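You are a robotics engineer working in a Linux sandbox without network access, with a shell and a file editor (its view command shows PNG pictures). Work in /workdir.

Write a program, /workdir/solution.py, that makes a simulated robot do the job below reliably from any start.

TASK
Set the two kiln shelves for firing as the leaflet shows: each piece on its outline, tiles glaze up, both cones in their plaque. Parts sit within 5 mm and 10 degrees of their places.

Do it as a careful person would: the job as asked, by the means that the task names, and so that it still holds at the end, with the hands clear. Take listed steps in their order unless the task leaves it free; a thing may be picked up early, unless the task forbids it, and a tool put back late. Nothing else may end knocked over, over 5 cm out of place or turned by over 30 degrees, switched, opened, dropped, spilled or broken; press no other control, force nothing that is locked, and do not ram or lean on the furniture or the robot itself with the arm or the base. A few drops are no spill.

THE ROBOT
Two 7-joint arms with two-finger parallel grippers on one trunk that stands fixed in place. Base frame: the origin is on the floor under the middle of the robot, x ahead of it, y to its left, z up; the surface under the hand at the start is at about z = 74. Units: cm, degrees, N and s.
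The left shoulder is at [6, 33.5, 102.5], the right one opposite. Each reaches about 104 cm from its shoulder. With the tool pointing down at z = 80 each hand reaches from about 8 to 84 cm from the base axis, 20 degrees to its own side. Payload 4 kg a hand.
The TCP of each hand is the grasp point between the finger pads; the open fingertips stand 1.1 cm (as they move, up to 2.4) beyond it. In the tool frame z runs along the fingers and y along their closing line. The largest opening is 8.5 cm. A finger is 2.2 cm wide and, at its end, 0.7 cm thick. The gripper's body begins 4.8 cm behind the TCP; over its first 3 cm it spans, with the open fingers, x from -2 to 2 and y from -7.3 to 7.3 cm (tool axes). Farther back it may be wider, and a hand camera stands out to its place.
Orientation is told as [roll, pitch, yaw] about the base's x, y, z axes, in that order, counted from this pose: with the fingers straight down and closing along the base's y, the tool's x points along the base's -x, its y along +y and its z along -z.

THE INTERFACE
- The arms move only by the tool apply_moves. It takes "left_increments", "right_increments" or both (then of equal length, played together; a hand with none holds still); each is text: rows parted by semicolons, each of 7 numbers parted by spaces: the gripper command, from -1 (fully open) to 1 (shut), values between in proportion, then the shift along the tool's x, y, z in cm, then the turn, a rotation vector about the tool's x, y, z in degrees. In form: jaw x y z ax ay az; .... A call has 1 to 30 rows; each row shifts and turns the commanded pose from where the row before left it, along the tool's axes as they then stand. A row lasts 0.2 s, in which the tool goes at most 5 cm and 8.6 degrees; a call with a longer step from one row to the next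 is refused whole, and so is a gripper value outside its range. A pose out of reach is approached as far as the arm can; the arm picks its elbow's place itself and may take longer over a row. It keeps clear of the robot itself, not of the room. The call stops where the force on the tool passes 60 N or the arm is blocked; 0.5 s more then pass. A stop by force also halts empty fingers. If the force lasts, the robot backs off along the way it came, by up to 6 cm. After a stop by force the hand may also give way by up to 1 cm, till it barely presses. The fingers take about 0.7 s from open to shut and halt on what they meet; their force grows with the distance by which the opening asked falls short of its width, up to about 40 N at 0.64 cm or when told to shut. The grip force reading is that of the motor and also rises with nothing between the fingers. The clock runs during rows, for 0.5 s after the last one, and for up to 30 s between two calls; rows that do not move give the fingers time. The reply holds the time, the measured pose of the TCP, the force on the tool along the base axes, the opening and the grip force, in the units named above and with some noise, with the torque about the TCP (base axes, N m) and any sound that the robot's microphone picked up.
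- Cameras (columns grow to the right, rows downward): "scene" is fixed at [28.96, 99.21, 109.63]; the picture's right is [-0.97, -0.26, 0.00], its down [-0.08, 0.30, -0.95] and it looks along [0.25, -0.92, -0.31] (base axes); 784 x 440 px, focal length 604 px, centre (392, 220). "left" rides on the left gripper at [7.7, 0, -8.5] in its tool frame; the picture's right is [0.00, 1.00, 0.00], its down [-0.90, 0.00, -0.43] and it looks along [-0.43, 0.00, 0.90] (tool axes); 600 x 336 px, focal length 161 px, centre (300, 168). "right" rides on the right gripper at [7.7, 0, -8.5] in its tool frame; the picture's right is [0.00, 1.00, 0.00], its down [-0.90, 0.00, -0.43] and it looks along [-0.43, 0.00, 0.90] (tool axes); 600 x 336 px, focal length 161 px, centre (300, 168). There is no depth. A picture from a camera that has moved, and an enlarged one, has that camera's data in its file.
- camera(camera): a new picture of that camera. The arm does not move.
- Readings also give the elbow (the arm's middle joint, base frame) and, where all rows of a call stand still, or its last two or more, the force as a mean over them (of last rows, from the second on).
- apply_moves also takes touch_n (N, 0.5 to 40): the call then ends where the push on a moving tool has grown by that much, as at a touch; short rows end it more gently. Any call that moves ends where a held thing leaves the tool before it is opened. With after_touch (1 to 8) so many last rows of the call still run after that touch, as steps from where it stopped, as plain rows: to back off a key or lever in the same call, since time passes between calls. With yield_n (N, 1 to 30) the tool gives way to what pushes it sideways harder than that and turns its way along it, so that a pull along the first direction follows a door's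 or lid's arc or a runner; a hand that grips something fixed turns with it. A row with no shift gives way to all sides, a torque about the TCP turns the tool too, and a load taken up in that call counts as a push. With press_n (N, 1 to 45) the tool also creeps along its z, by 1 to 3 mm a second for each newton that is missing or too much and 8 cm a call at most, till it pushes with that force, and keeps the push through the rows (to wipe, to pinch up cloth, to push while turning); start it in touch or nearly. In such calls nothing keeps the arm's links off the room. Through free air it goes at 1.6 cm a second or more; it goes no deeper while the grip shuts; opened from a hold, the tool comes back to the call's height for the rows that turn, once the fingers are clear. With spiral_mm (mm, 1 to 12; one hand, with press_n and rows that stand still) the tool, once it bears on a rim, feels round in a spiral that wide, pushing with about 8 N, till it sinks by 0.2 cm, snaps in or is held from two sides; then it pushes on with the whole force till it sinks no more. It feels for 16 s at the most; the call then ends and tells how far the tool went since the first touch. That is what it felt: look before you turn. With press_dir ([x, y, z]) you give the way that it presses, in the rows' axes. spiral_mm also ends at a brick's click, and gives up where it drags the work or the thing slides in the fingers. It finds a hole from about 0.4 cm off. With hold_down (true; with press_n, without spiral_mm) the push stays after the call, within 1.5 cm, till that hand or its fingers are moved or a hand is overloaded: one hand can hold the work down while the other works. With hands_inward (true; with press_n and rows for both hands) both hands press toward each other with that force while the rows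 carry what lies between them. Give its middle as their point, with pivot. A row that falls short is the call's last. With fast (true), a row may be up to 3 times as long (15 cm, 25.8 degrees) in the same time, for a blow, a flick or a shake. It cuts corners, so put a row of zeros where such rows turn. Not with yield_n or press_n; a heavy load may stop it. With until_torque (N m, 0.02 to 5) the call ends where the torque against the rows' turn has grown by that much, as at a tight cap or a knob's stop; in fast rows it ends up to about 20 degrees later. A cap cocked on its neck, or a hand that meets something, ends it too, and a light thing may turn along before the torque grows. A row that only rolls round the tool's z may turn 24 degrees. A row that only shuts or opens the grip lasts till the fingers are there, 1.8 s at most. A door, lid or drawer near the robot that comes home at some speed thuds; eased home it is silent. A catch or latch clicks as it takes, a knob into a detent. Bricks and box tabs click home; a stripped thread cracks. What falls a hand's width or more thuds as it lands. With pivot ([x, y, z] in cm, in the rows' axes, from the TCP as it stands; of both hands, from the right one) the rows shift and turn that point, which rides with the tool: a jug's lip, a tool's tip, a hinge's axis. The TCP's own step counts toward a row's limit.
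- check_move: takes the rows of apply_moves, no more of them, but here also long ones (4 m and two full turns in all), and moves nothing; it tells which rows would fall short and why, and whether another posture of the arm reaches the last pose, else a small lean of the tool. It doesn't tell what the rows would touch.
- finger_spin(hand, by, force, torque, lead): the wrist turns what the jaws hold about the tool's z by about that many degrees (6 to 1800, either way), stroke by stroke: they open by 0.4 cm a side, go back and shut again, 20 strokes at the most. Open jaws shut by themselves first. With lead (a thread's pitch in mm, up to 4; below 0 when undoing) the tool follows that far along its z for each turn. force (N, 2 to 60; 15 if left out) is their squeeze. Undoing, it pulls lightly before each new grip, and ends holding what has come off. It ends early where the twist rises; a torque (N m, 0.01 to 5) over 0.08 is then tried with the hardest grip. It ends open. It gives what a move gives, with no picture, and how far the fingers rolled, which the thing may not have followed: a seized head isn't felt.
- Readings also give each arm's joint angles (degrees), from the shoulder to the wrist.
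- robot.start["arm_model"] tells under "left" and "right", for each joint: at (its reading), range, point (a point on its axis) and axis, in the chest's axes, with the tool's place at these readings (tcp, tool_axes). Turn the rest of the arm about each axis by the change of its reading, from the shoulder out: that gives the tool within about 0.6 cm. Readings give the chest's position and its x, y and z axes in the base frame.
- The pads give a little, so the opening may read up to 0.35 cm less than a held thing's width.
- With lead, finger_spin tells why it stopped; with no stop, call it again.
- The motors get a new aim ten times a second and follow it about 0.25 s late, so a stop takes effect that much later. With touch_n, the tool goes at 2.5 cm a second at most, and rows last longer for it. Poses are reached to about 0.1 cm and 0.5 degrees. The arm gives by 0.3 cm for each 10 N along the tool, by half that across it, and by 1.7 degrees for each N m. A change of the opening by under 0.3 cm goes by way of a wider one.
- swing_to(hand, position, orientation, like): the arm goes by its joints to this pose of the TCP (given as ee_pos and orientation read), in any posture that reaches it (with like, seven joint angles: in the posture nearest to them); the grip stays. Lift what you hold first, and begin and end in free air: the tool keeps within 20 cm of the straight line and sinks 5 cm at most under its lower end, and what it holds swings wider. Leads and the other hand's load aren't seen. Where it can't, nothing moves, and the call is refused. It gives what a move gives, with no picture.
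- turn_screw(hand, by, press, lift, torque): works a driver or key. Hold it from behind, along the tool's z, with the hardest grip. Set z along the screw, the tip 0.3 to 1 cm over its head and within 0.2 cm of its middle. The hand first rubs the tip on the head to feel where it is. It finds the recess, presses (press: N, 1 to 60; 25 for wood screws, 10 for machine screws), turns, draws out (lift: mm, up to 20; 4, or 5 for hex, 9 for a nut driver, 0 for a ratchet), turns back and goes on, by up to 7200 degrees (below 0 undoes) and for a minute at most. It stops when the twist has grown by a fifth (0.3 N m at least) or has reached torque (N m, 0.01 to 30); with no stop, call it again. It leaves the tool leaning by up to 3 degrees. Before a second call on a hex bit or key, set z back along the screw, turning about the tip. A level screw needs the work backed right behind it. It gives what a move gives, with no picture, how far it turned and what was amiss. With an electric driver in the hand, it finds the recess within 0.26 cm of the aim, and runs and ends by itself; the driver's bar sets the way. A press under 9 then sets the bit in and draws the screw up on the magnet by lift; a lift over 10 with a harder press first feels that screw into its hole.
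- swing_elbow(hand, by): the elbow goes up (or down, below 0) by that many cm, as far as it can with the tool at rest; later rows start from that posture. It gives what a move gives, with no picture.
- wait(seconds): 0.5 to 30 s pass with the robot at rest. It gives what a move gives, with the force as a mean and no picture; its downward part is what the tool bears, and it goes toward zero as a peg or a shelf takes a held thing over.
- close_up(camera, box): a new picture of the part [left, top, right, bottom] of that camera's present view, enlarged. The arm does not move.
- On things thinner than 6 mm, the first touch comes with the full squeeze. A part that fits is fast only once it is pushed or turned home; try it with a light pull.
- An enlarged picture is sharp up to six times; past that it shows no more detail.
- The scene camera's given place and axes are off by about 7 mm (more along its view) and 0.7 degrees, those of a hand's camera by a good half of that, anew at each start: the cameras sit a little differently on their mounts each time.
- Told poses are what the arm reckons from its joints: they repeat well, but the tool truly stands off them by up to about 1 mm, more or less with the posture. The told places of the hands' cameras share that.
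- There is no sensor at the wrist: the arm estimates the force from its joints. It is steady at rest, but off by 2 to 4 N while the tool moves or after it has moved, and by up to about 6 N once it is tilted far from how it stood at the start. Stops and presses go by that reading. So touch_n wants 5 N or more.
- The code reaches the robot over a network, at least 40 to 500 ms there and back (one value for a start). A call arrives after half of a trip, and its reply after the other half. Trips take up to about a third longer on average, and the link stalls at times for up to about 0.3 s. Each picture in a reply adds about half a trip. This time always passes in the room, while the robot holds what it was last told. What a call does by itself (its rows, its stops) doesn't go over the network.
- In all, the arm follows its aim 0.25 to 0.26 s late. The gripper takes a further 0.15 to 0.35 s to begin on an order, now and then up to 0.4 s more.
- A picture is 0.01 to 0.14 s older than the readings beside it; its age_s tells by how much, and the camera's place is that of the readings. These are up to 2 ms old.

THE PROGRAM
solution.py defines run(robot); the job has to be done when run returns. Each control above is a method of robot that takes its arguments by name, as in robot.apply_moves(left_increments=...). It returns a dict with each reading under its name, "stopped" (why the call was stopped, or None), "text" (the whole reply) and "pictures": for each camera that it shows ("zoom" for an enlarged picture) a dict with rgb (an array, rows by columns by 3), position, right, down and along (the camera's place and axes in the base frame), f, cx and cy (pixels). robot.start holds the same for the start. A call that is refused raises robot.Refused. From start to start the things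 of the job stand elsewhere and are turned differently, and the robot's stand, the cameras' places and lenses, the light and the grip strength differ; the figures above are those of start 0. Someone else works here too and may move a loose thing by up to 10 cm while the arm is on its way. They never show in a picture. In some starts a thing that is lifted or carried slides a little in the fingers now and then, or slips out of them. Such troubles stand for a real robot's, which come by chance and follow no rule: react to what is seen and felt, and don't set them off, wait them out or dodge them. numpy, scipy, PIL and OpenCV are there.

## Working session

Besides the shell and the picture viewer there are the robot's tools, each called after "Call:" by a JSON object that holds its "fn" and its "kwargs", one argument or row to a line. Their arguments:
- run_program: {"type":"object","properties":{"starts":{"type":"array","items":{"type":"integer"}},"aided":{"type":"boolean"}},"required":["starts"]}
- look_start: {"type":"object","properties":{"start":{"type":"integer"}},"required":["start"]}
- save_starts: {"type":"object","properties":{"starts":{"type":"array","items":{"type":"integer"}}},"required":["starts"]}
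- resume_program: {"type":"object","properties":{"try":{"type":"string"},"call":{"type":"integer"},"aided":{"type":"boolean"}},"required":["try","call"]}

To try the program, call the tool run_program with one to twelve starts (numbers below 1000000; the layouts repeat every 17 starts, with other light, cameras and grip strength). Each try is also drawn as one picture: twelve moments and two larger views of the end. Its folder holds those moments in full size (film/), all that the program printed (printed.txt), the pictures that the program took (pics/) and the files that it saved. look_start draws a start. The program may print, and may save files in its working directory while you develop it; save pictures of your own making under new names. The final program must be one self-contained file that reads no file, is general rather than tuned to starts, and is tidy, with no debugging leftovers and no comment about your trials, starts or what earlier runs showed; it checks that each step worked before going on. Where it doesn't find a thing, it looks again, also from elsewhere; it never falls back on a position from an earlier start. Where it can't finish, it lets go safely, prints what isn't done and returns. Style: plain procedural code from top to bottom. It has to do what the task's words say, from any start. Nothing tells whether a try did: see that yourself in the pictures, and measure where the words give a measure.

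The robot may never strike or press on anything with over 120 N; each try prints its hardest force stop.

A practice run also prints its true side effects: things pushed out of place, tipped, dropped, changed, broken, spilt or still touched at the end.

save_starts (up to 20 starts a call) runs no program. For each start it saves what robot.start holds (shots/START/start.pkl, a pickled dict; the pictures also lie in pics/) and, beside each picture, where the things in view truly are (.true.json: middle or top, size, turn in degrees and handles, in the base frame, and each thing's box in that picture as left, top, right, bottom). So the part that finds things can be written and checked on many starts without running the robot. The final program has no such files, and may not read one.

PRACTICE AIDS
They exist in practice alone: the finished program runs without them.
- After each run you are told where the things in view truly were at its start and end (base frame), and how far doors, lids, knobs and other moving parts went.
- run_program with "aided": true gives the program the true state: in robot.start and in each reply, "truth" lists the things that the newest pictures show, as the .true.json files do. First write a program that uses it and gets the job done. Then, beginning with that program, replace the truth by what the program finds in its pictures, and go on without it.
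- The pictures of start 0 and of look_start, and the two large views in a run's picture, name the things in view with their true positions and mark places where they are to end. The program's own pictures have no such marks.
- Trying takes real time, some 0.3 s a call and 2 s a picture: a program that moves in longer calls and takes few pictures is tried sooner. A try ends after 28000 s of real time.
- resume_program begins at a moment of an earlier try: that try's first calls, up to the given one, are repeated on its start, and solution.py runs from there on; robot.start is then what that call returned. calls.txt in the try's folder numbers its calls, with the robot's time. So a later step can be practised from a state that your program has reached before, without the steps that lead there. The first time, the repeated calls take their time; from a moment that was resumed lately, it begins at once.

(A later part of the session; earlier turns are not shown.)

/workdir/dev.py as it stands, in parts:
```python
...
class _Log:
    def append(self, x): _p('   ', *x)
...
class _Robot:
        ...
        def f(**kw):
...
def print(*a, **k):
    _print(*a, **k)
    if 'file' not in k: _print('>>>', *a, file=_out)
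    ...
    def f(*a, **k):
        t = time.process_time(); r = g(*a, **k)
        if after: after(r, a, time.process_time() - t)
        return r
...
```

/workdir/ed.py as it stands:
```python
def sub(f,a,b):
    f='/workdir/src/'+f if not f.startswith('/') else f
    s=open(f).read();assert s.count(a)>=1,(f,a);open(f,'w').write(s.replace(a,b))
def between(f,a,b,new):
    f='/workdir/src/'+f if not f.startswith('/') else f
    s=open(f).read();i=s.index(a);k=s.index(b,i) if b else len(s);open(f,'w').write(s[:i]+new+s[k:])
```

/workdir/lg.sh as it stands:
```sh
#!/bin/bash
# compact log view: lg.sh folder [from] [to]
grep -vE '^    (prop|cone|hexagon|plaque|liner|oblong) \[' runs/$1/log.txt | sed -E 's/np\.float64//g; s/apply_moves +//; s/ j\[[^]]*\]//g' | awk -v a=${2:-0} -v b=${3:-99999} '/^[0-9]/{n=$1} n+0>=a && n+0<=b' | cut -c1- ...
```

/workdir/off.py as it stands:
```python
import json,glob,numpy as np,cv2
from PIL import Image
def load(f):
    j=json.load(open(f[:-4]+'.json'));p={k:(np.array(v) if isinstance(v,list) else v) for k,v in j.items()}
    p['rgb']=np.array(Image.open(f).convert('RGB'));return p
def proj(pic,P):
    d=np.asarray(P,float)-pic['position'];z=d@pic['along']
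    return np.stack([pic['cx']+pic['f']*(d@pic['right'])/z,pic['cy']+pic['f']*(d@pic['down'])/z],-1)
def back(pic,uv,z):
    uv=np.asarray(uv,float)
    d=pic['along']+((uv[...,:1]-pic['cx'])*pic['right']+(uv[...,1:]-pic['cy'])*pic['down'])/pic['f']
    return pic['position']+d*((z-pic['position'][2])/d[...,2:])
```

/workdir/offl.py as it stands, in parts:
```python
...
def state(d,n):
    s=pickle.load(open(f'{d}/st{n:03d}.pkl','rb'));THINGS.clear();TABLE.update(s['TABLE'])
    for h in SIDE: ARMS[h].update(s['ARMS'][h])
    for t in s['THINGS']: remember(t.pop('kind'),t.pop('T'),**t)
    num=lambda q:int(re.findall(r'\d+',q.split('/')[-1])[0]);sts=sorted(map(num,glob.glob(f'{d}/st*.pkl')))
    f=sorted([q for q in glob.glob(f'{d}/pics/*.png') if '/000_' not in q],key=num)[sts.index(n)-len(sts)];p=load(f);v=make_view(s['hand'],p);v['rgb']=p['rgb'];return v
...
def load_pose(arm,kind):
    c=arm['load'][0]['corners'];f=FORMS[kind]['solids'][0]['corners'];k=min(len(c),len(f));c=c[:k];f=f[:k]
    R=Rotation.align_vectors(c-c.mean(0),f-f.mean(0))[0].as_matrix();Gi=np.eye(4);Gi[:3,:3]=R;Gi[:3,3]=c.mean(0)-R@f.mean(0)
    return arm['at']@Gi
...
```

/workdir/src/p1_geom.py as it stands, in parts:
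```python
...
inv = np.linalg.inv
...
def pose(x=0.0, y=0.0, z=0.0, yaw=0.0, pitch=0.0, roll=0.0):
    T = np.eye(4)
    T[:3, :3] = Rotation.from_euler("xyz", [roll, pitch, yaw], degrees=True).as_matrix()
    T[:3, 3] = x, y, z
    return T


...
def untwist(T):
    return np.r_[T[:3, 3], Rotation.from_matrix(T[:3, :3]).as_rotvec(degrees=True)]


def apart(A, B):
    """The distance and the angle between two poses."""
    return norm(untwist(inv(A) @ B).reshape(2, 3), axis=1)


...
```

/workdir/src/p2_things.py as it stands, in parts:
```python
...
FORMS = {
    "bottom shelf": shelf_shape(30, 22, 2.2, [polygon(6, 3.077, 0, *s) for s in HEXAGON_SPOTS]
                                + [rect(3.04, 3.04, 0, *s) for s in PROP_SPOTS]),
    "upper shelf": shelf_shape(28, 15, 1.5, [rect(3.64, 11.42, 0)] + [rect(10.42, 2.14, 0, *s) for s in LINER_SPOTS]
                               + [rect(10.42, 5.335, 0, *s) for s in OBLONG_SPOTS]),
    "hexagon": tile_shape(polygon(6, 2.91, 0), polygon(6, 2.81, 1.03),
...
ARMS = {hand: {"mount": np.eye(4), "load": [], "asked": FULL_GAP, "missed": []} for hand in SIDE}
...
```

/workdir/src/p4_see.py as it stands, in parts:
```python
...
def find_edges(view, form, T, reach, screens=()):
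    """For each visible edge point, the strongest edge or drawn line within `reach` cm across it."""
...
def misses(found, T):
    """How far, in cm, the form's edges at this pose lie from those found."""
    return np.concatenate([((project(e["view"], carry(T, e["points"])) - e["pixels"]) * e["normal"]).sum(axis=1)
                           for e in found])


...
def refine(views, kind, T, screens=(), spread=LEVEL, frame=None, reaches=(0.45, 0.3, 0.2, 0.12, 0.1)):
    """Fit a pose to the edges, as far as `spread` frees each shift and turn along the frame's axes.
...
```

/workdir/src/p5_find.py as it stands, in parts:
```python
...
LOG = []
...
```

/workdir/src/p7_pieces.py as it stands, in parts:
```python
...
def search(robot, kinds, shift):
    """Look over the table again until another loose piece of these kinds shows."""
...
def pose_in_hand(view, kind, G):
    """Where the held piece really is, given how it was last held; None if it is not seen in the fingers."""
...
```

```bash
cd /workdir; ./lg.sh 027_start19 152 301 150 | grep -vE "swing_elbow|^[0-9]+ camera|measure (hexagon|prop)"
```

```text
152 700.1 right n17 [45.04, -62.03, 97.97] [0.0, -0.1, -179.9] gap 5.00 F[1.1, 1.0, 1.0]  
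154 703.8 left n5 [33.93, 18.01, 83.03] [-0.1, -0.1, 150.2] gap 4.85 F[-2.2, -0.7, 0.7]  
    measure plaque [33.96 17.96 73.94] [0.06 0.63 0.72]
156 close_up left   
    measure plaque [34.02 17.93 73.94] [0.07 0.1  0.94]
  plan 0.04s plaque 1 ('left', [34.0, 17.9, 73.9], [0.0, 0.0, 2.6, 0.0, -0.0, 0.0], 1.4, [51.5, -5.8, 82.7], (3.1), [])
157 708.4 left n6 [34.05, 17.9, 76.53] [-0.1, -0.1, 150.2] gap 4.85 F[-0.9, 0.1, 0.7]  
158 710.0 left n3 [34.05, 17.9, 76.53] [0.0, 0.0, 150.2] gap 3.40 F[-0.8, -0.2, 1.0]  
159 713.5 left n14 [51.49, -5.82, 87.04] [0.0, -0.1, 92.4] gap 3.40 F[-0.2, 0.2, 0.3]  
160 close_up left   
    in hand plaque [-0.02 -0.06 -0.1  -0.   -0.22 -0.3 ] 0.95
    measure upper shelf [51.55 -5.84 81.22] [0.09 0.25 0.81]
162 716.0 left n2 [51.49, -5.8, 86.29] [-0.2, 0.2, 92.4] gap 3.40 F[-0.6, -0.1, 0.7]  
163 717.7 left n5 [51.44, -5.87, 85.32] [0.1, 0.2, 92.4] gap 3.40 F[-0.8, -0.5, 3.7]  
    lowered to [-0.04 -0.01  0.15]
164 719.7 left n3 [51.44, -5.9, 85.23] [0.2, 0.1, 92.4] gap 4.05 F[-1.6, -0.2, 0.6]  
165 720.9 left n3 [51.49, -5.92, 91.79] [0.1, 0.2, 92.4] gap 4.05 F[-0.6, -0.1, 0.1]  
    measure plaque [51.4  -5.77 82.72] [0.17 0.02 0.68]
167 close_up left   
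    measure plaque [51.41 -5.77 82.72] [0.02 0.02 0.85]
    measure upper shelf [51.53 -5.83 81.22] [0.02 0.05 0.84]
    seat plaque 0 [0.13 0.05]
  plan 0.12s liner 2 ('left', [76.0, 41.0, 73.9], [0.4, -0.0, 2.8, 180.0, 12.0, 0.0], 1.4, [43.5, -10.4, 82.7], (8.1), [])
  plan 0.07s oblong 2 ('left', [66.9, 22.8, 73.9], [-0.0, -0.0, 2.3, 180.0, -0.0, 0.0], 1.4, [43.1, -2.6, 82.7], (4.7), [])
  plan 0.10s liner 2 ('left', [76.0, 41.0, 73.9], [0.4, -0.0, 2.8, 180.0, 12.0, 0.0], 1.4, [43.5, -10.4, 82.7], (8.1), [])
169 728.1 left n17 [75.48, 41.28, 83.14] [0.2, 11.9, 156.3] gap 3.36 F[-1.2, -0.4, 0.5]  
    measure liner [75.94 41.03 73.94] [0.03 0.09 1.  ]
    measure liner [76.29 28.48 73.94] [0.28 0.3  0.67]
171 close_up left   
    measure liner [75.89 41.06 73.94] [0.06 0.1  1.  ]
  plan 0.07s liner 1 ('left', [75.9, 41.1, 73.9], [0.4, -0.0, 2.8, 180.0, 12.0, 0.0], 1.4, [43.5, -10.4, 82.7], (5.0), [])
172 732.5 left n6 [75.46, 41.27, 76.7] [0.1, 12.0, 156.3] gap 3.36 F[-0.7, 0.6, 1.7]  
173 734.2 left n3 [75.47, 41.27, 76.73] [0.1, 11.9, 156.8] gap 1.88 F[-0.7, 0.6, 1.5]  
174 738.7 left n19 [43.14, -10.47, 87.33] [-0.2, 12.1, -177.3] gap 1.88 F[-0.8, -0.8, -0.3]  
175 close_up left   
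    in hand liner [ 0.02 -0.05  0.03  0.01  0.05 -0.08] 1.0
    measure upper shelf [51.46 -5.78 81.22] [0.08 0.07 0.95]
177 740.9 left n2 [42.99, -10.42, 86.79] [-0.2, 12.1, -177.3] gap 1.88 F[-0.1, -0.4, -0.9]  
178 742.5 left n5 [43.03, -10.43, 85.59] [0.0, 11.6, -177.2] gap 1.88 F[-0.4, -0.6, 0.6]  
    lowered to [0.05 0.01 0.01]
179 744.3 left n3 [43.03, -10.43, 85.6] [0.0, 11.7, -177.2] gap 2.49 F[-0.4, -0.8, 0.7]  
180 745.6 left n3 [42.99, -10.48, 92.11] [0.4, 11.8, -177.1] gap 2.49 F[-0.8, 0.6, 0.1]  
    measure liner [ 43.54 -10.4   82.72] [0.15 0.17 0.97]
182 close_up left   
    measure liner [ 43.61 -10.34  82.72] [0.09 0.04 0.98]
    measure upper shelf [51.43 -5.79 81.22] [0.02 0.04 0.99]
    seat liner 0 [0.24 0.17]
  plan 0.06s liner 1 ('left', [76.3, 28.5, 73.9], [-0.0, -0.0, 2.7, 180.0, -0.0, 0.0], 1.4, [59.5, -1.2, 82.7], (9.7), [])
  plan 0.06s oblong 2 ('left', [66.9, 22.8, 73.9], [-0.0, -0.0, 2.3, 180.0, -0.0, 0.0], 1.4, [43.0, -2.6, 82.7], (4.9), [])
  plan 0.06s liner 1 ('left', [76.3, 28.5, 73.9], [-0.0, -0.0, 2.7, 180.0, -0.0, 0.0], 1.4, [59.5, -1.2, 82.7], (9.7), [])
183 752.3 left n18 [76.36, 28.41, 82.97] [0.0, 0.0, 91.4] gap 3.29 F[-1.2, -0.2, 0.5]  
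    measure oblong [66.98 22.59 73.94] [0.2  0.08 0.81]
    measure oblong [63.49 35.71 73.94] [0.09 0.12 0.89]
185 close_up left   
    measure liner [76.27 28.64 73.94] [0.16 0.04 0.97]
  plan 0.06s liner 1 ('left', [76.3, 28.6, 73.9], [-0.0, -0.0, 2.7, 180.0, -0.0, 0.0], 1.4, [59.5, -1.2, 82.7], (6.7), [])
186 756.9 left n6 [76.27, 28.58, 76.48] [0.1, 0.0, 91.4] gap 3.29 F[-0.7, -0.7, 1.5]  
187 758.5 left n3 [76.28, 28.57, 76.5] [0.1, 0.0, 91.4] gap 1.88 F[-0.5, -0.8, 1.4]  
188 763.2 left n19 [59.46, -1.22, 87.17] [0.1, 0.1, -177.3] gap 1.88 F[0.0, 0.6, 0.9]  
189 close_up left   
    in hand liner [-0.05 -0.06 -0.12 -0.   -0.1  -0.19] 0.96
    measure upper shelf [51.51 -6.01 81.22] [0.23 0.03 0.91]
191 765.3 left n2 [59.62, -1.44, 86.47] [0.1, 0.1, -177.4] gap 1.88 F[-0.7, -0.1, 0.5]  
192 767.0 left n5 [59.65, -1.51, 85.3] [0.1, 0.1, -177.4] gap 1.88 F[-0.3, -0.7, 1.6]  
    lowered to [ 0.03 -0.03  0.05]
193 768.4 left n3 [59.64, -1.51, 85.3] [0.1, 0.1, -177.3] gap 2.49 F[-0.2, -0.3, 1.1]  
194 769.6 left n3 [59.64, -1.48, 91.82] [0.1, 0.1, -177.3] gap 2.49 F[-0.6, -0.6, 1.0]  
    measure liner [59.46 -1.5  82.72] [0.14 0.16 0.89]
196 close_up left   
    measure liner [59.55 -1.56 82.72] [0.11 0.37 0.97]
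    measure upper shelf [51.53 -5.92 81.22] [0.09 0.09 0.97]
    seat liner 1 [0.22 0.29]
  plan 0.06s oblong 2 ('left', [67.0, 22.6, 73.9], [-0.0, -0.0, 2.3, 180.0, -0.0, 0.0], 1.4, [43.1, -2.7, 82.7], (4.6), [])
  plan 0.06s oblong 2 ('left', [67.0, 22.6, 73.9], [-0.0, -0.0, 2.3, 180.0, -0.0, 0.0], 1.4, [43.1, -2.7, 82.7], (4.6), [])
197 774.2 left n13 [67.05, 22.56, 82.62] [0.0, 0.0, 126.2] gap 6.48 F[-0.3, -0.3, 0.4]  
199 close_up left   
    measure oblong [67.02 22.66 73.94] [0.08 0.04 0.92]
  plan 0.05s oblong 1 ('left', [67.0, 22.7, 73.9], [-0.0, -0.0, 2.3, 180.0, -0.0, 0.0], 1.4, [43.1, -2.7, 82.7], (2.1), [])
200 778.6 left n6 [67.08, 22.69, 76.25] [0.0, 0.0, 126.3] gap 6.48 F[-1.3, -0.8, 1.9]  
201 780.4 left n3 [67.09, 22.68, 76.29] [0.0, 0.0, 126.3] gap 5.07 F[-1.3, -0.7, 2.2]  
202 783.9 left n14 [43.02, -2.69, 86.84] [0.0, 0.0, -177.5] gap 5.07 F[-0.5, -0.8, 0.7]  
203 close_up left   
    in hand oblong [-0.   -0.06 -0.05  0.   -0.17 -0.17] 0.95
    measure upper shelf [51.5  -5.87 81.22] [0.06 0.16 0.83]
205 785.3 left n2 [43.12, -2.76, 86.14] [-0.1, 0.0, -177.5] gap 5.07 F[-0.3, -0.2, 0.5]  
206 787.0 left n5 [42.97, -2.78, 85.08] [0.0, 0.0, -177.0] gap 5.07 F[-1.2, -0.3, 2.3]  
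    lowered to [-0.08 -0.02  0.1 ]
207 788.9 left n3 [42.98, -2.77, 84.98] [0.0, 0.0, -177.0] gap 5.72 F[-1.2, -0.1, 1.4]  
208 790.1 left n3 [42.92, -2.77, 91.57] [0.0, 0.0, -177.0] gap 5.72 F[-0.5, -1.4, -0.8]  
    measure oblong [42.83 -2.76 82.72] [0.23 0.19 0.94]
210 close_up left   
    measure oblong [42.94 -2.71 82.72] [0.12 0.45 0.88]
    measure upper shelf [51.5  -5.83 81.22] [0.03 0.16 0.97]
    seat oblong 0 [0.14 0.42]
  plan 0.05s oblong 1 ('left', [63.5, 35.7, 73.9], [0.3, -0.0, 2.5, 180.0, 12.0, 0.0], 1.4, [59.9, -9.0, 82.7], (7.1), [])
  plan 0.04s oblong 1 ('left', [63.5, 35.7, 73.9], [0.3, -0.0, 2.5, 180.0, 12.0, 0.0], 1.4, [59.9, -9.0, 82.7], (7.1), [])
211 794.9 left n15 [63.28, 35.95, 82.96] [0.0, 12.2, 140.6] gap 6.52 F[-1.1, 0.5, 1.0]  
    measure oblong [63.62 35.72 73.94] [0.13 0.08 1.  ]
213 close_up left   
    measure oblong [63.61 35.74 73.94] [0.02 0.01 1.  ]
  plan 0.04s oblong 1 ('left', [63.6, 35.7, 73.9], [0.3, -0.0, 2.5, 180.0, 12.0, 0.0], 1.4, [59.9, -9.0, 82.7], (4.2), [])
214 799.2 left n6 [63.43, 35.95, 76.49] [0.0, 12.2, 140.6] gap 6.52 F[-1.8, -0.4, 1.7]  
215 801.0 left n3 [63.42, 35.93, 76.51] [0.0, 12.2, 140.6] gap 5.07 F[-2.0, -1.2, 1.1]  
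216 804.9 left n16 [59.77, -9.15, 86.92] [-0.3, 12.0, -177.2] gap 5.07 F[-0.3, -0.4, -0.8]  
217 close_up left   
    in hand oblong [-0.04 -0.06  0.24  0.01  0.08 -0.06] 0.96
    measure upper shelf [51.47 -5.91 81.22] [0.08 0.02 0.93]
219 807.2 left n2 [59.7, -9.18, 87.2] [-0.3, 12.0, -177.2] gap 5.07 F[0.2, -0.2, -1.5]  
220 close_up left   
    in hand oblong [ 0.05 -0.01 -0.01  0.   -0.16 -0.09] 0.98
    measure upper shelf [51.46 -5.91 81.22] [0.01 0.09 0.9 ]
222 808.6 left n2 [59.61, -9.23, 86.64] [0.1, 12.2, -177.1] gap 5.07 F[0.4, -0.1, -0.1]  
223 810.3 left n5 [59.48, -9.15, 85.71] [0.0, 12.2, -177.6] gap 5.07 F[-1.5, 0.4, 4.0]  
    lowered to [-0.06  0.02  0.26]
224 811.9 left n3 [59.49, -9.15, 85.39] [0.0, 12.2, -177.6] gap 5.72 F[-0.3, 0.2, 0.4]  
225 813.1 left n3 [59.53, -9.16, 91.93] [0.1, 12.2, -177.6] gap 5.72 F[0.2, 0.3, 0.3]  
    measure oblong [59.68 -9.21 82.72] [0.26 0.02 0.93]
227 close_up left   
    measure oblong [59.75 -9.21 82.72] [0.07 0.02 1.  ]
    measure upper shelf [51.49 -5.93 81.22] [0.04 0.   0.72]
    seat oblong 1 [0.21 0.03]
  plan 0.04s cone 2 ('left', [48.4, 54.3, 73.9], [-0.0, -0.0, 3.5, 180.0, -0.0, 0.0], 1.4, [51.5, -8.7, 83.2], (7.1), [])
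  plan 0.04s cone 2 ('left', [48.4, 54.3, 73.9], [-0.0, -0.0, 3.5, 180.0, -0.0, 0.0], 1.4, [51.5, -8.7, 83.2], (7.1), [])
228 818.8 left n19 [48.31, 54.34, 83.9] [-0.1, -0.1, -165.5] gap 3.59 F[-0.4, -0.5, 0.0]  
230 close_up left   
    cone turns [(1.0), (0.32), (0.79), (0.31)]
    measure cone [48.43 54.25 73.94] [0.   0.01 1.  ]
  plan 0.04s cone 1 ('left', [48.4, 54.2, 73.9], [-0.0, -0.0, 3.5, 180.0, -0.0, 0.0], 1.4, [51.5, -8.7, 83.2], (4.0), [])
231 823.2 left n6 [48.38, 54.24, 77.44] [-0.1, 0.0, -166.5] gap 3.59 F[-1.7, -0.2, 1.0]  
232 825.0 left n3 [48.37, 54.23, 77.44] [-0.1, 0.0, -166.5] gap 2.20 F[-1.8, -0.2, 1.0]  
233 829.7 left n20 [51.6, -8.67, 88.49] [0.0, 0.2, 92.9] gap 2.20 F[-1.6, -0.9, 0.0]  
234 close_up left   
    in hand cone [ 0.08 -0.08 -0.    0.    0.02  0.02] 0.94
    measure plaque [51.43 -5.87 82.72] [0.06 0.03 0.85]
235 831.0 left n2 [51.62, -8.59, 87.89] [0.2, -0.2, 92.9] gap 2.20 F[-1.5, -0.4, -0.4]  
236 832.7 left n5 [51.45, -8.6, 86.74] [0.0, 0.2, 92.9] gap 2.20 F[-1.8, -1.1, 1.2]  
    lowered to [-0.04 -0.01  0.03]
237 834.2 left n3 [51.45, -8.6, 86.74] [0.0, 0.2, 92.9] gap 2.79 F[-2.1, -0.6, 1.2]  
238 835.5 left n3 [51.46, -8.56, 93.28] [-0.1, 0.2, 92.9] gap 2.79 F[-1.5, -0.5, 0.2]  
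    measure cone [51.45 -8.73 83.24] [0.13 1.19 0.9 ]
240 close_up left   
    cone turns [(0.92), (0.48), (0.65), (0.36)]
    measure cone [51.44 -8.72 83.24] [0.   0.03 0.92]
    measure plaque [51.38 -5.82 82.72] [0.07 0.33 0.7 ]
    seat cone 0 [0.11 1.04]
  plan 0.02s cone 1 None
  plan 0.02s cone 1 None
  plan 0.38s cone 1 ('left', [93.7, 43.8, 73.9], [-1.0, 0.0, 3.7, 0.0, 32.0, 0.0], 1.4, [46.0, 15.0, 73.9], (18.5), [])
241 844.1 left n20 [92.83, 43.45, 84.16] [-0.1, 31.9, -167.6] gap 3.59 F[-1.4, 0.6, 0.2]  
    measure cone [93.71 43.68 73.94] [0.1  1.22 0.68]
243 close_up left   
    cone turns [(0.69), (0.41), (0.95), (0.49)]
    measure cone [93.7  43.67 73.94] [0.   0.01 0.95]
  plan 0.39s cone 1 ('left', [93.7, 43.7, 73.9], [1.0, -0.0, 3.7, 180.0, 32.0, 0.0], 1.4, [46.0, 15.0, 73.9], (15.5), [])
244 849.0 left n6 [92.87, 43.34, 77.7] [0.0, 32.0, -166.2] gap 3.59 F[-0.2, -0.1, -0.5]  
245 850.6 left n3 [92.88, 43.34, 77.77] [0.0, 32.0, -166.2] gap 2.20 F[-0.4, 0.3, -0.5]  
246 856.9 left n25 [46.52, 15.76, 79.34] [0.1, 31.7, 60.0] gap 2.20 F[-0.8, 0.1, 1.1]  
247 close_up left   
    in hand cone [-0.27 -0.07  0.41 -0.03 -3.88 -0.01] 0.99
248 858.8 left n2 [46.51, 15.97, 79.79] [0.2, 35.7, 60.0] gap 2.20 F[-1.7, -0.4, -0.7]  
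249 close_up left   
    in hand cone [ 0.01 -0.   -0.01 -0.01 -0.   -0.02] 0.96
250 860.7 left n2 [46.53, 15.99, 79.18] [-0.4, 35.9, 59.7] gap 2.20 F[-1.2, -0.8, 0.1]  
251 862.4 left n5 [46.53, 15.94, 78.03] [0.1, 35.7, 60.0] gap 2.20 F[-1.9, -0.6, 1.2]  
    lowered to [ 0.04 -0.06 -0.  ]
252 864.0 left n3 [46.53, 15.94, 78.04] [0.1, 35.7, 60.0] gap 2.79 F[-1.7, -0.6, 1.1]  
253 865.2 left n3 [46.52, 16.03, 84.58] [0.2, 36.0, 60.2] gap 2.75 F[-1.2, -0.3, -1.4]  
    measure cone [46.01 15.07 73.94] [0.07 0.08 0.95]
255 close_up left   
    cone turns [(0.85), (0.44), (0.72), (0.39)]
    measure cone [46.02 15.07 73.94] [0.   0.1  0.87]
  plan 0.02s cone 1 ('left', [46.0, 15.1, 73.9], [-0.0, -0.0, 3.5, 180.0, -0.0, 0.0], 1.4, [51.3, -3.0, 83.2], (4.4), [])
  plan 0.02s cone 1 ('left', [46.0, 15.1, 73.9], [-0.0, -0.0, 3.5, 180.0, -0.0, 0.0], 1.4, [51.3, -3.0, 83.2], (4.4), [])
257 870.1 left n9 [46.05, 15.06, 83.94] [0.1, 0.3, 60.2] gap 3.55 F[-0.2, -0.9, 0.8]  
259 close_up left   
    cone turns [(0.98), (0.31), (0.74), (0.34)]
    measure cone [46.02 15.05 73.94] [0.   0.07 0.98]
  plan 0.03s cone 1 ('left', [46.0, 15.0, 73.9], [-0.0, -0.0, 3.5, 180.0, -0.0, 0.0], 1.4, [51.3, -3.0, 83.2], (2.3), [])
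260 874.6 left n6 [46.02, 15.1, 77.43] [-0.1, -0.1, 60.2] gap 3.55 F[-0.4, -0.4, 1.4]  
261 876.4 left n3 [46.02, 15.1, 77.45] [-0.1, -0.1, 60.2] gap 2.20 F[-0.5, -0.2, 1.3]  
262 879.3 left n11 [51.31, -3.05, 88.47] [0.2, 0.0, 92.6] gap 2.20 F[-1.0, -0.5, 1.0]  
263 close_up left   
    in hand cone [ 0.26 -0.07  0.05  0.01 -3.61  0.03] 0.95
    measure plaque [51.42 -5.89 82.72] [0.09 0.07 0.95]
264 881.2 left n2 [51.23, -2.75, 87.91] [0.3, 3.5, 92.5] gap 2.20 F[-0.7, -0.5, 0.4]  
265 882.9 left n5 [51.27, -2.78, 87.18] [-0.5, 3.6, 92.5] gap 2.20 F[-1.8, 0.9, 7.5]  
    lowered to [ 0.05 -0.07  0.44]
266 884.5 left n5 [51.25, -2.68, 88.38] [-0.4, 3.7, 92.5] gap 2.20 F[-0.3, -0.4, -0.5]  
267 close_up left   
    in hand cone [-0.01 -0.    0.02  0.    0.    0.07] 0.93
    measure plaque [51.35 -5.8  82.72] [0.12 0.58 0.9 ]
268 886.4 left n2 [51.09, -2.6, 87.86] [0.0, 4.0, 93.0] gap 2.20 F[-0.3, 0.0, 0.0]  
269 888.1 left n5 [51.17, -2.68, 87.18] [0.0, 3.3, 93.4] gap 2.20 F[-2.6, -0.2, 6.5]  
    lowered to [ 0.06 -0.05  0.42]
270 889.7 left n5 [51.08, -2.59, 88.42] [0.1, 3.3, 93.4] gap 2.20 F[-0.8, -1.0, 0.4]  
271 close_up left   
    in hand cone [-0.02 -0.    0.02  0.01  0.01  0.03] 0.89
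    measure plaque [51.32 -5.7  82.72] [0.11 0.47 0.92]
272 891.8 left n2 [51.07, -2.51, 87.89] [0.1, 3.3, 93.4] gap 2.20 F[-0.5, -0.7, 0.8]  
273 893.5 left n5 [51.08, -2.64, 87.2] [-0.3, 3.8, 93.8] gap 2.20 F[-0.6, -0.3, 6.3]  
    lowered to [ 0.02 -0.09  0.42]
274 897.0 left n14 [45.92, 15.0, 79.24] [-0.1, 0.1, 150.2] gap 2.20 F[-1.9, -0.7, -0.1]  
275 898.5 left n1 [45.98, 14.99, 77.85] [-0.1, 0.1, 150.2] gap 2.20 F[-1.4, -1.1, 2.3] stopped in row 1 (left hand): the force on the tool changed by 
276 900.2 left n3 [45.93, 14.95, 77.86] [0.2, 0.0, 150.1] gap 2.79 F[-1.1, -0.7, 0.5]  
277 901.4 left n3 [45.94, 14.99, 84.33] [0.2, 0.0, 150.1] gap 2.79 F[-1.3, -0.1, -0.8]  
  plan 0.03s cone 1 ('left', [46.0, 15.0, 73.9], [-0.0, -0.0, 3.5, 180.0, -0.0, 0.0], 1.4, [51.1, -2.9, 83.2], (1.3), [])
  plan 0.02s cone 1 ('left', [46.0, 15.0, 73.9], [-0.0, -0.0, 3.5, 180.0, -0.0, 0.0], 1.4, [51.1, -2.9, 83.2], (1.3), [])
278 903.4 left n5 [45.99, 14.95, 83.89] [0.2, 0.0, 150.1] gap 3.59 F[-0.6, 0.1, 0.8]  
    measure cone [45.88 14.83 73.94] [0.21 0.14 1.  ]
280 close_up left   
    cone turns [(1.0), (0.26), (0.8), (0.24)]
    measure cone [45.87 14.84 73.94] [0.   0.02 1.  ]
  plan 0.02s cone 1 ('left', [45.9, 14.8, 73.9], [-0.0, -0.0, 3.5, 180.0, -0.0, 0.0], 1.4, [51.1, -2.9, 83.2], (1.2), [])
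281 907.9 left n6 [45.83, 14.8, 77.4] [0.2, 0.0, 150.6] gap 3.59 F[-0.4, 0.1, 1.7]  
282 909.7 left n3 [45.82, 14.8, 77.4] [0.2, 0.0, 150.6] gap 2.24 F[-0.5, 0.1, 1.8]  
283 913.2 left n14 [51.13, -2.96, 88.49] [0.0, 0.0, 93.6] gap 2.20 F[-0.9, -0.3, 0.1]  
284 close_up left   
    in hand cone [ 0.17 -0.07  0.58 -0.06 -5.12  0.07] 0.92
    measure plaque [51.25 -5.7  82.72] [0.07 1.04 0.92]
285 915.1 left n2 [50.93, -2.47, 89.12] [-0.1, 4.9, 94.6] gap 2.20 F[-0.9, -0.1, -2.5]  
286 close_up left   
    in hand cone [-0.01 -0.01  0.01 -0.01  0.01  0.05] 0.94
    measure plaque [51.25 -5.75 82.72] [0.05 0.19 0.89]
287 917.0 left n2 [50.93, -2.66, 88.46] [-0.1, 4.8, 94.6] gap 2.20 F[-1.0, 0.5, -0.4]  
288 918.7 left n5 [50.92, -2.56, 87.51] [0.0, 5.5, 94.6] gap 2.20 F[-1.2, 1.8, 4.4]  
    lowered to [-0.    0.02  0.24]
289 920.1 left n3 [50.91, -2.56, 87.2] [0.0, 5.5, 94.6] gap 2.75 F[-1.0, 0.9, 0.5]  
290 921.3 left n3 [50.89, -2.52, 93.81] [0.0, 5.5, 94.6] gap 2.75 F[-1.3, -0.4, -0.3]  
    measure cone [50.99 -2.87 83.24] [0.1  1.27 0.94]
292 close_up left   
    cone turns [(0.95), (0.42), (0.66), (0.34)]
    measure cone [50.98 -2.9  83.24] [0.   0.01 0.95]
    measure plaque [51.26 -5.74 82.72] [0.02 0.46 0.79]
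    seat cone 1 [0.06 0.57]
293 926.3 left n18 [45.18, 62.07, 97.8] [0.0, 0.0, 179.8] gap 2.75 F[-1.1, 0.0, -0.4]  
295 932.9 right n16 [46.77, -4.68, 99.82] [0.1, 12.1, 166.4] gap 8.47 F[0.0, 1.4, 0.3]  
297 close_up right   
298 937.2 right n16 [50.24, -10.6, 99.78] [-0.1, 12.3, -103.6] gap 8.47 F[0.8, 0.1, -0.1]  
300 close_up right   
    inspect plaque 0 0.75 False [0.28 1.95]
    inspect liner 0 0.69 False [0.13 1.03]
    inspect liner 1 0.8 False [0.12 0.14]
    inspect oblong 0 0.94 False [0.24 0.27]
    inspect oblong 1 0.8 False [0.18 0.32]
    inspect cone 0 0.84 False [0.08 0.34]
    inspect cone 1 0.88 False [0.03 0.18]
THINGS bottom shelf [51.4 -5.8 73.9] 2; leaflet [79.8 13.3 74. ] 0; upper shelf [51.4 -5.8 81.2] -177 s0; wall [79.8 13.3 74. ] 0; stand [51.  33.5 74
301 942.3 right n15 [44.86, -61.98, 98.04] [0.1, 0.0, 179.9] gap 8.47 F[0.6, -0.4, 0.0]  
>>> True
THINGS bottom shelf [51.4 -5.8 73.9] 2; leaflet [79.8 13.3 74. ] 0; upper shelf [51.4 -5.8 81.2] -177 s0; wall [79.8 13.3 74. ] 0; stand [51.  33.5 74
real 719.5139772891998 cpu 36.215675109
```

```bash
cd /workdir; cat > t12.py <<'EOF'
from offl import *
def cases(d):
    L=open(d+'/log.txt').read().split('\n');out=[]
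    for a,b in zip(L,L[1:]):
        if 'in hand' in b: out.append((int(a.split()[0]),b.split()[2],b))
    return out
def pih2(view, kind, G):
    tips = ARMS[view["hand"]]["at"] @ pose(z=2)
    expected = ARMS[view["hand"]]["at"] @ inv(G)
    for z in (-0.5,0,0.25,0.5,0.75,1.0,1.3):
        fits=[refine([view], kind, tips @ pose(x-0.6*z, 0, z, pitch=turn) @ inv(tips) @ expected, spread=(0.8, 0.15, 0.01, 0.3, 3, 0.5), frame=tips) for x,turn in product((0,.3,-.3,.6,.9),(0,-4))]
        def soft(T):
            e=find_edges(view,FORMS[kind],T,0.1);r=misses([e],T);return np.mean((e['weight']>0.25)/(1+(r/0.04)**2))
        T,share=max(fits,key=lambda f:soft(f[0]))
        print('     ',untwist(inv(tips) @ T @ inv(expected) @ tips).round(2),round(share,2),round(soft(T),3))
if __name__=='__main__':
  for d,ns in (('runs/027_start19',(217,234,247,263,284)),('runs/021_start20',(178,229))):
    for n,kind,l in cases(d):
        if n not in ns: continue
        v=state(d,n);arm=ARMS[v['hand']];T0=load_pose(arm,kind)
        print(d,n,l)
        pih2(v,kind,inv(T0)@arm['at'])
EOF
python3 t12.py
```

```text
runs/027_start19 217     in hand oblong [-0.04 -0.06  0.24  0.01  0.08 -0.06] 0.96
      [ 0.13  0.11 -0.5  -0.   -0.6  -0.14] 0.83 0.724
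      [ 0.08  0.01 -0.04  0.01  2.91  0.34] 0.91 0.712
      [ 0.06 -0.07  0.27  0.01 -1.29 -0.06] 0.99 0.843
      [-0.1  -0.07  0.47  0.03 -2.56 -0.24] 0.94 0.786
      [-0.18 -0.08  0.76  0.03 -6.5  -0.24] 0.89 0.7
      [-0.23 -0.1   0.9   0.03 -8.58 -0.21] 0.84 0.683
      [ -0.26  -0.08   1.1    0.03 -12.18  -0.08] 0.76 0.578
runs/027_start19 234     in hand cone [ 0.08 -0.08 -0.    0.    0.02  0.02] 0.94
      [ 0.41 -0.08 -0.48  0.   -5.54  0.03] 0.83 0.65
      [ 0.08 -0.08  0.    0.01  0.45  0.01] 0.94 0.855
      [-0.08 -0.07  0.24 -0.03  1.69 -0.02] 0.94 0.68
      [-0.75 -0.06  0.51 -0.09  1.24  0.05] 0.78 0.563
      [-0.27  0.    0.75 -0.04 -3.53  0.01] 0.51 0.493
      [-0.41  0.02  0.99 -0.05 -1.72  0.04] 0.55 0.492
      [-0.58  0.05  1.32 -0.04 -2.6   0.02] 0.42 0.396
runs/027_start19 247     in hand cone [-0.27 -0.07  0.41 -0.03 -3.88 -0.01] 0.99
      [ 0.5  -0.08 -0.49 -0.   -4.74 -0.01] 0.75 0.66
      [-0.01 -0.08  0.05  0.01 -4.72  0.01] 0.97 0.843
      [-0.16 -0.08  0.25 -0.01 -4.62 -0.01] 0.97 0.903
      [-0.31 -0.07  0.46 -0.03 -3.66 -0.02] 0.97 0.822
      [-0.58 -0.07  0.75 -0.06 -4.21 -0.07] 0.99 0.804
      [-0.83 -0.06  0.99 -0.07 -4.47 -0.09] 0.81 0.691
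      [-1.12 -0.06  1.29 -0.06 -4.63 -0.08] 0.81 0.675
runs/027_start19 263     in hand cone [ 0.26 -0.07  0.05  0.01 -3.61  0.03] 0.95
      [ 0.57 -0.02 -0.49 -0.12 -4.87  0.09] 0.69 0.575
      [ 0.27 -0.07  0.02  0.01 -3.21  0.02] 0.93 0.716
      [ 0.15 -0.07  0.25  0.01 -1.2   0.  ] 0.94 0.789
      [-0.   -0.07  0.5   0.   -0.25 -0.  ] 0.9 0.79
      [-0.2  -0.06  0.77 -0.01  2.95  0.  ] 0.84 0.634
      [-0.79 -0.06  1.02 -0.04  1.04  0.02] 0.71 0.562
      [-1.02 -0.04  1.35 -0.07  2.85  0.04] 0.78 0.486
runs/027_start19 284     in hand cone [ 0.17 -0.07  0.58 -0.06 -5.12  0.07] 0.92
      [ 1.02 -0.07 -0.4  -0.02 -8.83 -0.  ] 0.75 0.486
      [ 0.63 -0.02 -0.01 -0.09  0.57  0.12] 0.65 0.54
      [ 0.33 -0.08  0.26 -0.02 -6.67  0.06] 0.88 0.619
      [ 0.21 -0.07  0.5  -0.05 -5.15  0.09] 0.9 0.726
      [ 0.06 -0.07  0.75 -0.08 -4.06  0.09] 0.91 0.766
      [ 0.14 -0.07  0.99 -0.07  2.64  0.03] 0.88 0.712
      [-0.03 -0.06  1.29 -0.08  4.41  0.01] 0.84 0.615
runs/021_start20 178     in hand prop [ 0.72  0.11  0.64 -0.01  0.01  0.07] 0.86
      [ 0.1   0.03 -0.48 -0.   -6.84 -0.04] 0.66 0.507
      [-0.    0.04 -0.    0.05 -4.05 -0.01] 0.57 0.439
      [ 0.92  0.08  0.26  0.01 -1.04  0.02] 0.58 0.463
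      [ 0.79  0.1   0.5  -0.   -0.34  0.05] 0.73 0.533
      [ 0.66  0.09  0.75 -0.01  0.53  0.05] 0.85 0.584
      [ 0.28  0.07  0.99  0.02 -2.88  0.04] 0.86 0.616
      [-0.01  0.03  1.3   0.07 -3.65 -0.05] 0.91 0.675
runs/021_start20 229     in hand prop [-0.05 -0.1   0.36  0.03  0.02  0.01] 0.97
      [ 0.11 -0.09 -0.5   0.04 -2.42 -0.02] 0.57 0.434
      [ 0.16 -0.12  0.01  0.03 -1.42  0.03] 0.74 0.505
      [ 0.   -0.11  0.28  0.02 -0.44  0.04] 0.96 0.669
      [-0.14 -0.1   0.5   0.03  0.74  0.02] 0.97 0.764
      [-0.28 -0.08  0.75  0.07  1.21 -0.01] 0.79 0.582
      [-0.44 -0.03  1.02  0.07  1.55  0.04] 0.61 0.526
      [-0.63 -0.01  1.33 -0.    2.25  0.03] 0.52 0.424
```

```bash
cd /workdir; cat > e1.py <<'EOF'
from ed import *
between('p7_pieces.py','def pose_in_hand','def line_up','''def pose_in_hand(view, kind, G):
    """Where the held piece really is, given how it was last held; None if it is not seen in the fingers."""
    tips = ARMS[view["hand"]]["at"] @ pose(z=2)
    expected = ARMS[view["hand"]]["at"] @ inv(G)

    def fit(x, z, turn, spread):
        slid = tips @ pose(x - 0.6 * z, 0, z, pitch=turn) @ inv(tips) @ expected
        T, share = refine([view], kind, slid, spread=spread, frame=tips)
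        return T, share, closeness(view, kind, T) - apart(T, expected) @ [0.05, 0.008]

    fits = [fit(0, 0, 0, (0.4, 0.15, 0.05, 0.2, 0.3, 0.5))]
    if fits[0][2] < 0.85:
        fits += [fit(x, z, turn, (0.8, 0.15, 0.08, 0.3, 0.5 + abs(turn), 0.5))
                 for x, z, turn in product((0, 0.35, -0.35, 0.7, -0.7, 1.1), (0, 0.5, 1), (0, 5, -5, 14, -14))]
    T, share, _ = max(fits, key=lambda fit: fit[2])
    LOG.append(("in hand " + kind, untwist(inv(tips) @ T @ inv(expected) @ tips).round(2), round(share, 2), round(_, 2), round(fits[0][2], 2)))
    return T if share > 0.4 else None


''')
between('p4_see.py','def refine_widely','def refine_widely','''def closeness(view, kind, T):
    """How exactly the form's edges at this pose lie on those of the picture, from 0 to 1."""
    edges = find_edges(view, FORMS[kind], T, 0.1)
    return np.mean((edges["weight"] > 0.25) / (1 + (misses([edges], T) / 0.04) ** 2)) if edges else 0.0


''')
EOF
python3 e1.py; cat > t10.py <<'EOF'
from offl import *
from t12 import cases
for d in sys.argv[1:]:
    d='runs/'+d;print(d);L=open(d+'/log.txt').read();k=0
    for n,kind,l in cases(d):
        if n>250 and '026' in d: break
        v=state(d,n);arm=ARMS[v['hand']];T0=load_pose(arm,kind);LOG.clear();t=time.time()
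        pose_in_hand(v,kind,inv(T0)@arm['at']);r=LOG[0][1];k+=1
        low=re.search(r'lowered to (.*)',L[L.index('\n%d close_up'%n):])
        if abs(r[2])>0.2 or abs(r[4])>1.5 or abs(r[0])>0.2 or LOG[0][2]<0.75: print('  ',n,v['hand'],*LOG[0],round(time.time()-t,2),'   was',l.split(kind)[1],low and low.group(1))
    print(k)
EOF
python3 t10.py 020_start0 021_start18 021_start20 022_start21 023_start38 024_start19 025_start22 026_start23 027_start19
```

```text
runs/020_start0
   143 right in hand hexagon [ 0.28  0.04 -0.1   0.01 -0.82 -0.02] 1.0 0.82 0.78 0.75    was  [ 0.31 -0.05 -0.03  0.   -0.04  0.02] 0.97 [0.05 0.09 0.14]
   279 left in hand oblong [-0.31 -0.08  0.2   0.   -0.93  0.04] 0.97 0.88 0.84 0.93    was  [-0.06 -0.14 -0.03  0.   -0.09 -0.05] 1.0 [ 0.02 -0.1   0.08]
   294 left in hand oblong [-0.14 -0.13  0.02  0.04  2.29 -0.16] 0.92 0.76 0.55 0.9    was  [ 0.25 -0.14  0.03 -0.    0.02  0.01] 0.94 [ 0.   -0.01  0.14]
   512 right in hand plaque [ 0.02  0.02 -0.06 -0.01 -0.19  0.06] 0.69 0.62 0.61 1.19    was  [ 0.02  0.02 -0.04 -0.   -0.07  0.06] 0.79 [-0.05 -0.03  0.08]
51
runs/021_start18
   143 right in hand hexagon [-0.32 -0.03  0.34  0.   -2.49  0.02] 0.98 0.79 0.72 0.77    was  [ 0.13  0.06 -0.01 -0.   -0.02  0.01] 0.83 [ 0.01 -0.03 -0.01]
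   268 left in hand liner [-0.1  -0.12  0.32  0.   -2.72  0.03] 0.94 0.79 0.67 0.85    was  [ 0.02 -0.06 -0.   -0.   -0.05 -0.63] 0.97 [ 0.   -0.04  0.08]
   282 left in hand liner [ 0.2   0.02  0.45  0.02 -3.19 -0.14] 0.8 0.7 0.55 0.86    was  [ 0.24 -0.   -0.01  0.02  0.02 -0.35] 1.0 [0.04 0.03 0.14]
20
runs/021_start20
   178 right in hand prop [ 0.32  0.07  1.05 -0.01 -0.12  0.06] 0.79 0.57 0.43 0.75    was  [ 0.72  0.11  0.64 -0.01  0.01  0.07] 0.86 [0.04 0.03 0.14]
   181 right in hand prop [-0.64 -0.07  0.55  0.05 -3.76 -0.04] 0.95 0.6 0.47 0.8    was  [-0.62 -0.07  0.49  0.05 -4.3  -0.03] 0.95 [0.04 0.03 0.14]
   229 left in hand prop [-0.11 -0.1   0.46  0.03  0.71  0.03] 0.97 0.75 0.54 0.78    was  [-0.05 -0.1   0.36  0.03  0.02  0.01] 0.97 [ 0.   -0.02  0.06]
   292 left in hand liner [-0.15  0.    1.    0.    0.01  0.03] 0.92 0.82 0.69 0.84    was  [ 0.09 -0.04  0.02 -0.    0.1   0.58] 0.93 [-0.    0.04  0.06]
   322 left in hand oblong [-0.12 -0.09  0.6  -0.01  0.15  0.14] 0.82 0.75 0.73 1.02    was  [ 0.02 -0.06  0.04  0.01  0.05  0.42] 0.85 [ 0.01 -0.05 -0.01]
   358 left in hand liner [-0.01 -0.08  0.01 -0.02 -1.51  0.11] 0.97 0.79 0.78 0.83    was  [-0.07 -0.08 -0.01 -0.01 -0.02  0.09] 0.94 [ 0.04 -0.06  0.2 ]
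   374 left in hand cone [-0.08 -0.1   0.33 -0.01  2.05 -0.  ] 0.88 0.75 0.71 0.8    was  [ 0.11 -0.09  0.02 -0.01  0.04  0.03] 0.89 [-0.   -0.07  0.12]
21
runs/022_start21
   58 right in hand hexagon [-0.08  0.01  0.46 -0.01 -0.13  0.02] 1.0 0.96 0.69 0.81    was  [ 0.15  0.01  0.02  0.01  0.04 -0.04] 0.81 [-0.01  0.06  0.42]
   63 right in hand hexagon [-0.25 -0.    0.46 -0.   -0.23  0.02] 1.0 0.95 0.78 0.76    was  [-0.01  0.    0.01  0.01  0.03 -0.03] 0.87 [ 0.06 -0.01  0.4 ]
   68 right in hand hexagon [-0.22 -0.    0.43 -0.01 -0.08  0.01] 1.0 0.96 0.66 0.75    was  [-0.   -0.01  0.02  0.01  0.05  0.01] 0.87 [-0.    0.05  0.39]
   139 right in hand hexagon [ 0.04  0.   -0.13  0.   -1.89  0.02] 0.97 0.9 0.71 0.76    was  [-0.    0.   -0.04  0.   -0.08 -0.  ] 0.96 [ 0.01 -0.01 -0.01]
10
runs/023_start38
   158 right in hand hexagon [-0.15  0.03  0.18 -0.02 -1.79  0.  ] 0.91 0.87 0.79 0.73    was  [-0.28  0.06  0.32 -0.01 -2.47  0.04] 0.97 [ 0.05  0.07 -0.02]
   161 right in hand hexagon [ 0.33 -0.02 -0.3  -0.01  0.26  0.03] 0.97 0.88 0.72 0.73    was  [ 0.05  0.01 -0.04 -0.01  0.01  0.02] 1.0 [ 0.05  0.07 -0.02]
   315 right in hand oblong [-0.34  0.11  0.31  0.   -1.26 -0.03] 1.0 0.86 0.85 0.93    was  [-0.05  0.03  0.01  0.    0.03 -0.06] 1.0 [-0.02  0.09  0.04]
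   344 left in hand liner [-0.26  0.03 -0.08  0.04  2.96 -0.23] 0.93 0.8 0.72 0.77    was  [-0.84  0.04 -0.35  0.05  0.04 -0.25] 1.0 [-0.   -0.02  0.02]
21
runs/024_start19
12
runs/025_start22
   144 right in hand hexagon [ 0.   -0.02  0.05 -0.02  7.26  0.08] 0.98 0.81 0.77 0.76    was  [ 0.03  0.01 -0.02 -0.   -0.02  0.01] 0.97 [ 0.03 -0.06  0.08]
   279 left in hand liner [ 0.21  0.08 -0.02 -0.06 -0.03  0.18] 0.81 0.73 0.73 0.86    was  [ 0.2   0.08 -0.01 -0.03 -0.01  0.2 ] 0.85 [ 0.08 -0.07  0.11]
   322 left in hand cone [-0.44  0.04  0.54 -0.02 -1.23 -0.07] 0.8 0.73 0.64 0.78    was  [-0.03  0.02 -0.01 -0.01 -0.05 -0.05] 0.89 [0.03 0.04 0.09]
19
runs/026_start23
   145 right in hand hexagon [ 0.02  0.    0.08  0.   -4.13 -0.02] 1.0 0.91 0.77 0.71    was  [ 0.04  0.   -0.01  0.   -0.05 -0.01] 1.0 [0.05 0.02 0.01]
15
runs/027_start19
   217 left in hand oblong [-0.08 -0.07  0.37  0.03 -1.24 -0.18] 0.96 0.83 0.56 0.92    was  [-0.04 -0.06  0.24  0.01  0.08 -0.06] 0.96 [-0.06  0.02  0.26]
   247 left in hand cone [-0.07 -0.08  0.13  0.   -4.91 -0.01] 0.97 0.85 0.47 0.84    was  [-0.27 -0.07  0.41 -0.03 -3.88 -0.01] 0.99 [ 0.04 -0.06 -0.  ]
   263 left in hand cone [ 0.02 -0.07  0.46  0.01 -0.01 -0.01] 0.91 0.78 0.58 0.69    was  [ 0.26 -0.07  0.05  0.01 -3.61  0.03] 0.95 [ 0.05 -0.07  0.44]
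   267 left in hand cone [-0.3   0.    0.44  0.    5.34  0.01] 0.95 0.74 0.69 0.76    was  [-0.01 -0.    0.02  0.    0.    0.07] 0.93 [ 0.06 -0.05  0.42]
   271 left in hand cone [-0.3   0.01  0.43  0.01  4.97 -0.02] 0.91 0.73 0.68 0.78    was  [-0.02 -0.    0.02  0.01  0.01  0.03] 0.89 [ 0.02 -0.09  0.42]
   284 left in hand cone [ 0.18 -0.07  0.55 -0.06 -4.57  0.09] 0.91 0.68 0.28 0.77    was  [ 0.17 -0.07  0.58 -0.06 -5.12  0.07] 0.92 [-0.    0.02  0.24]
14
```

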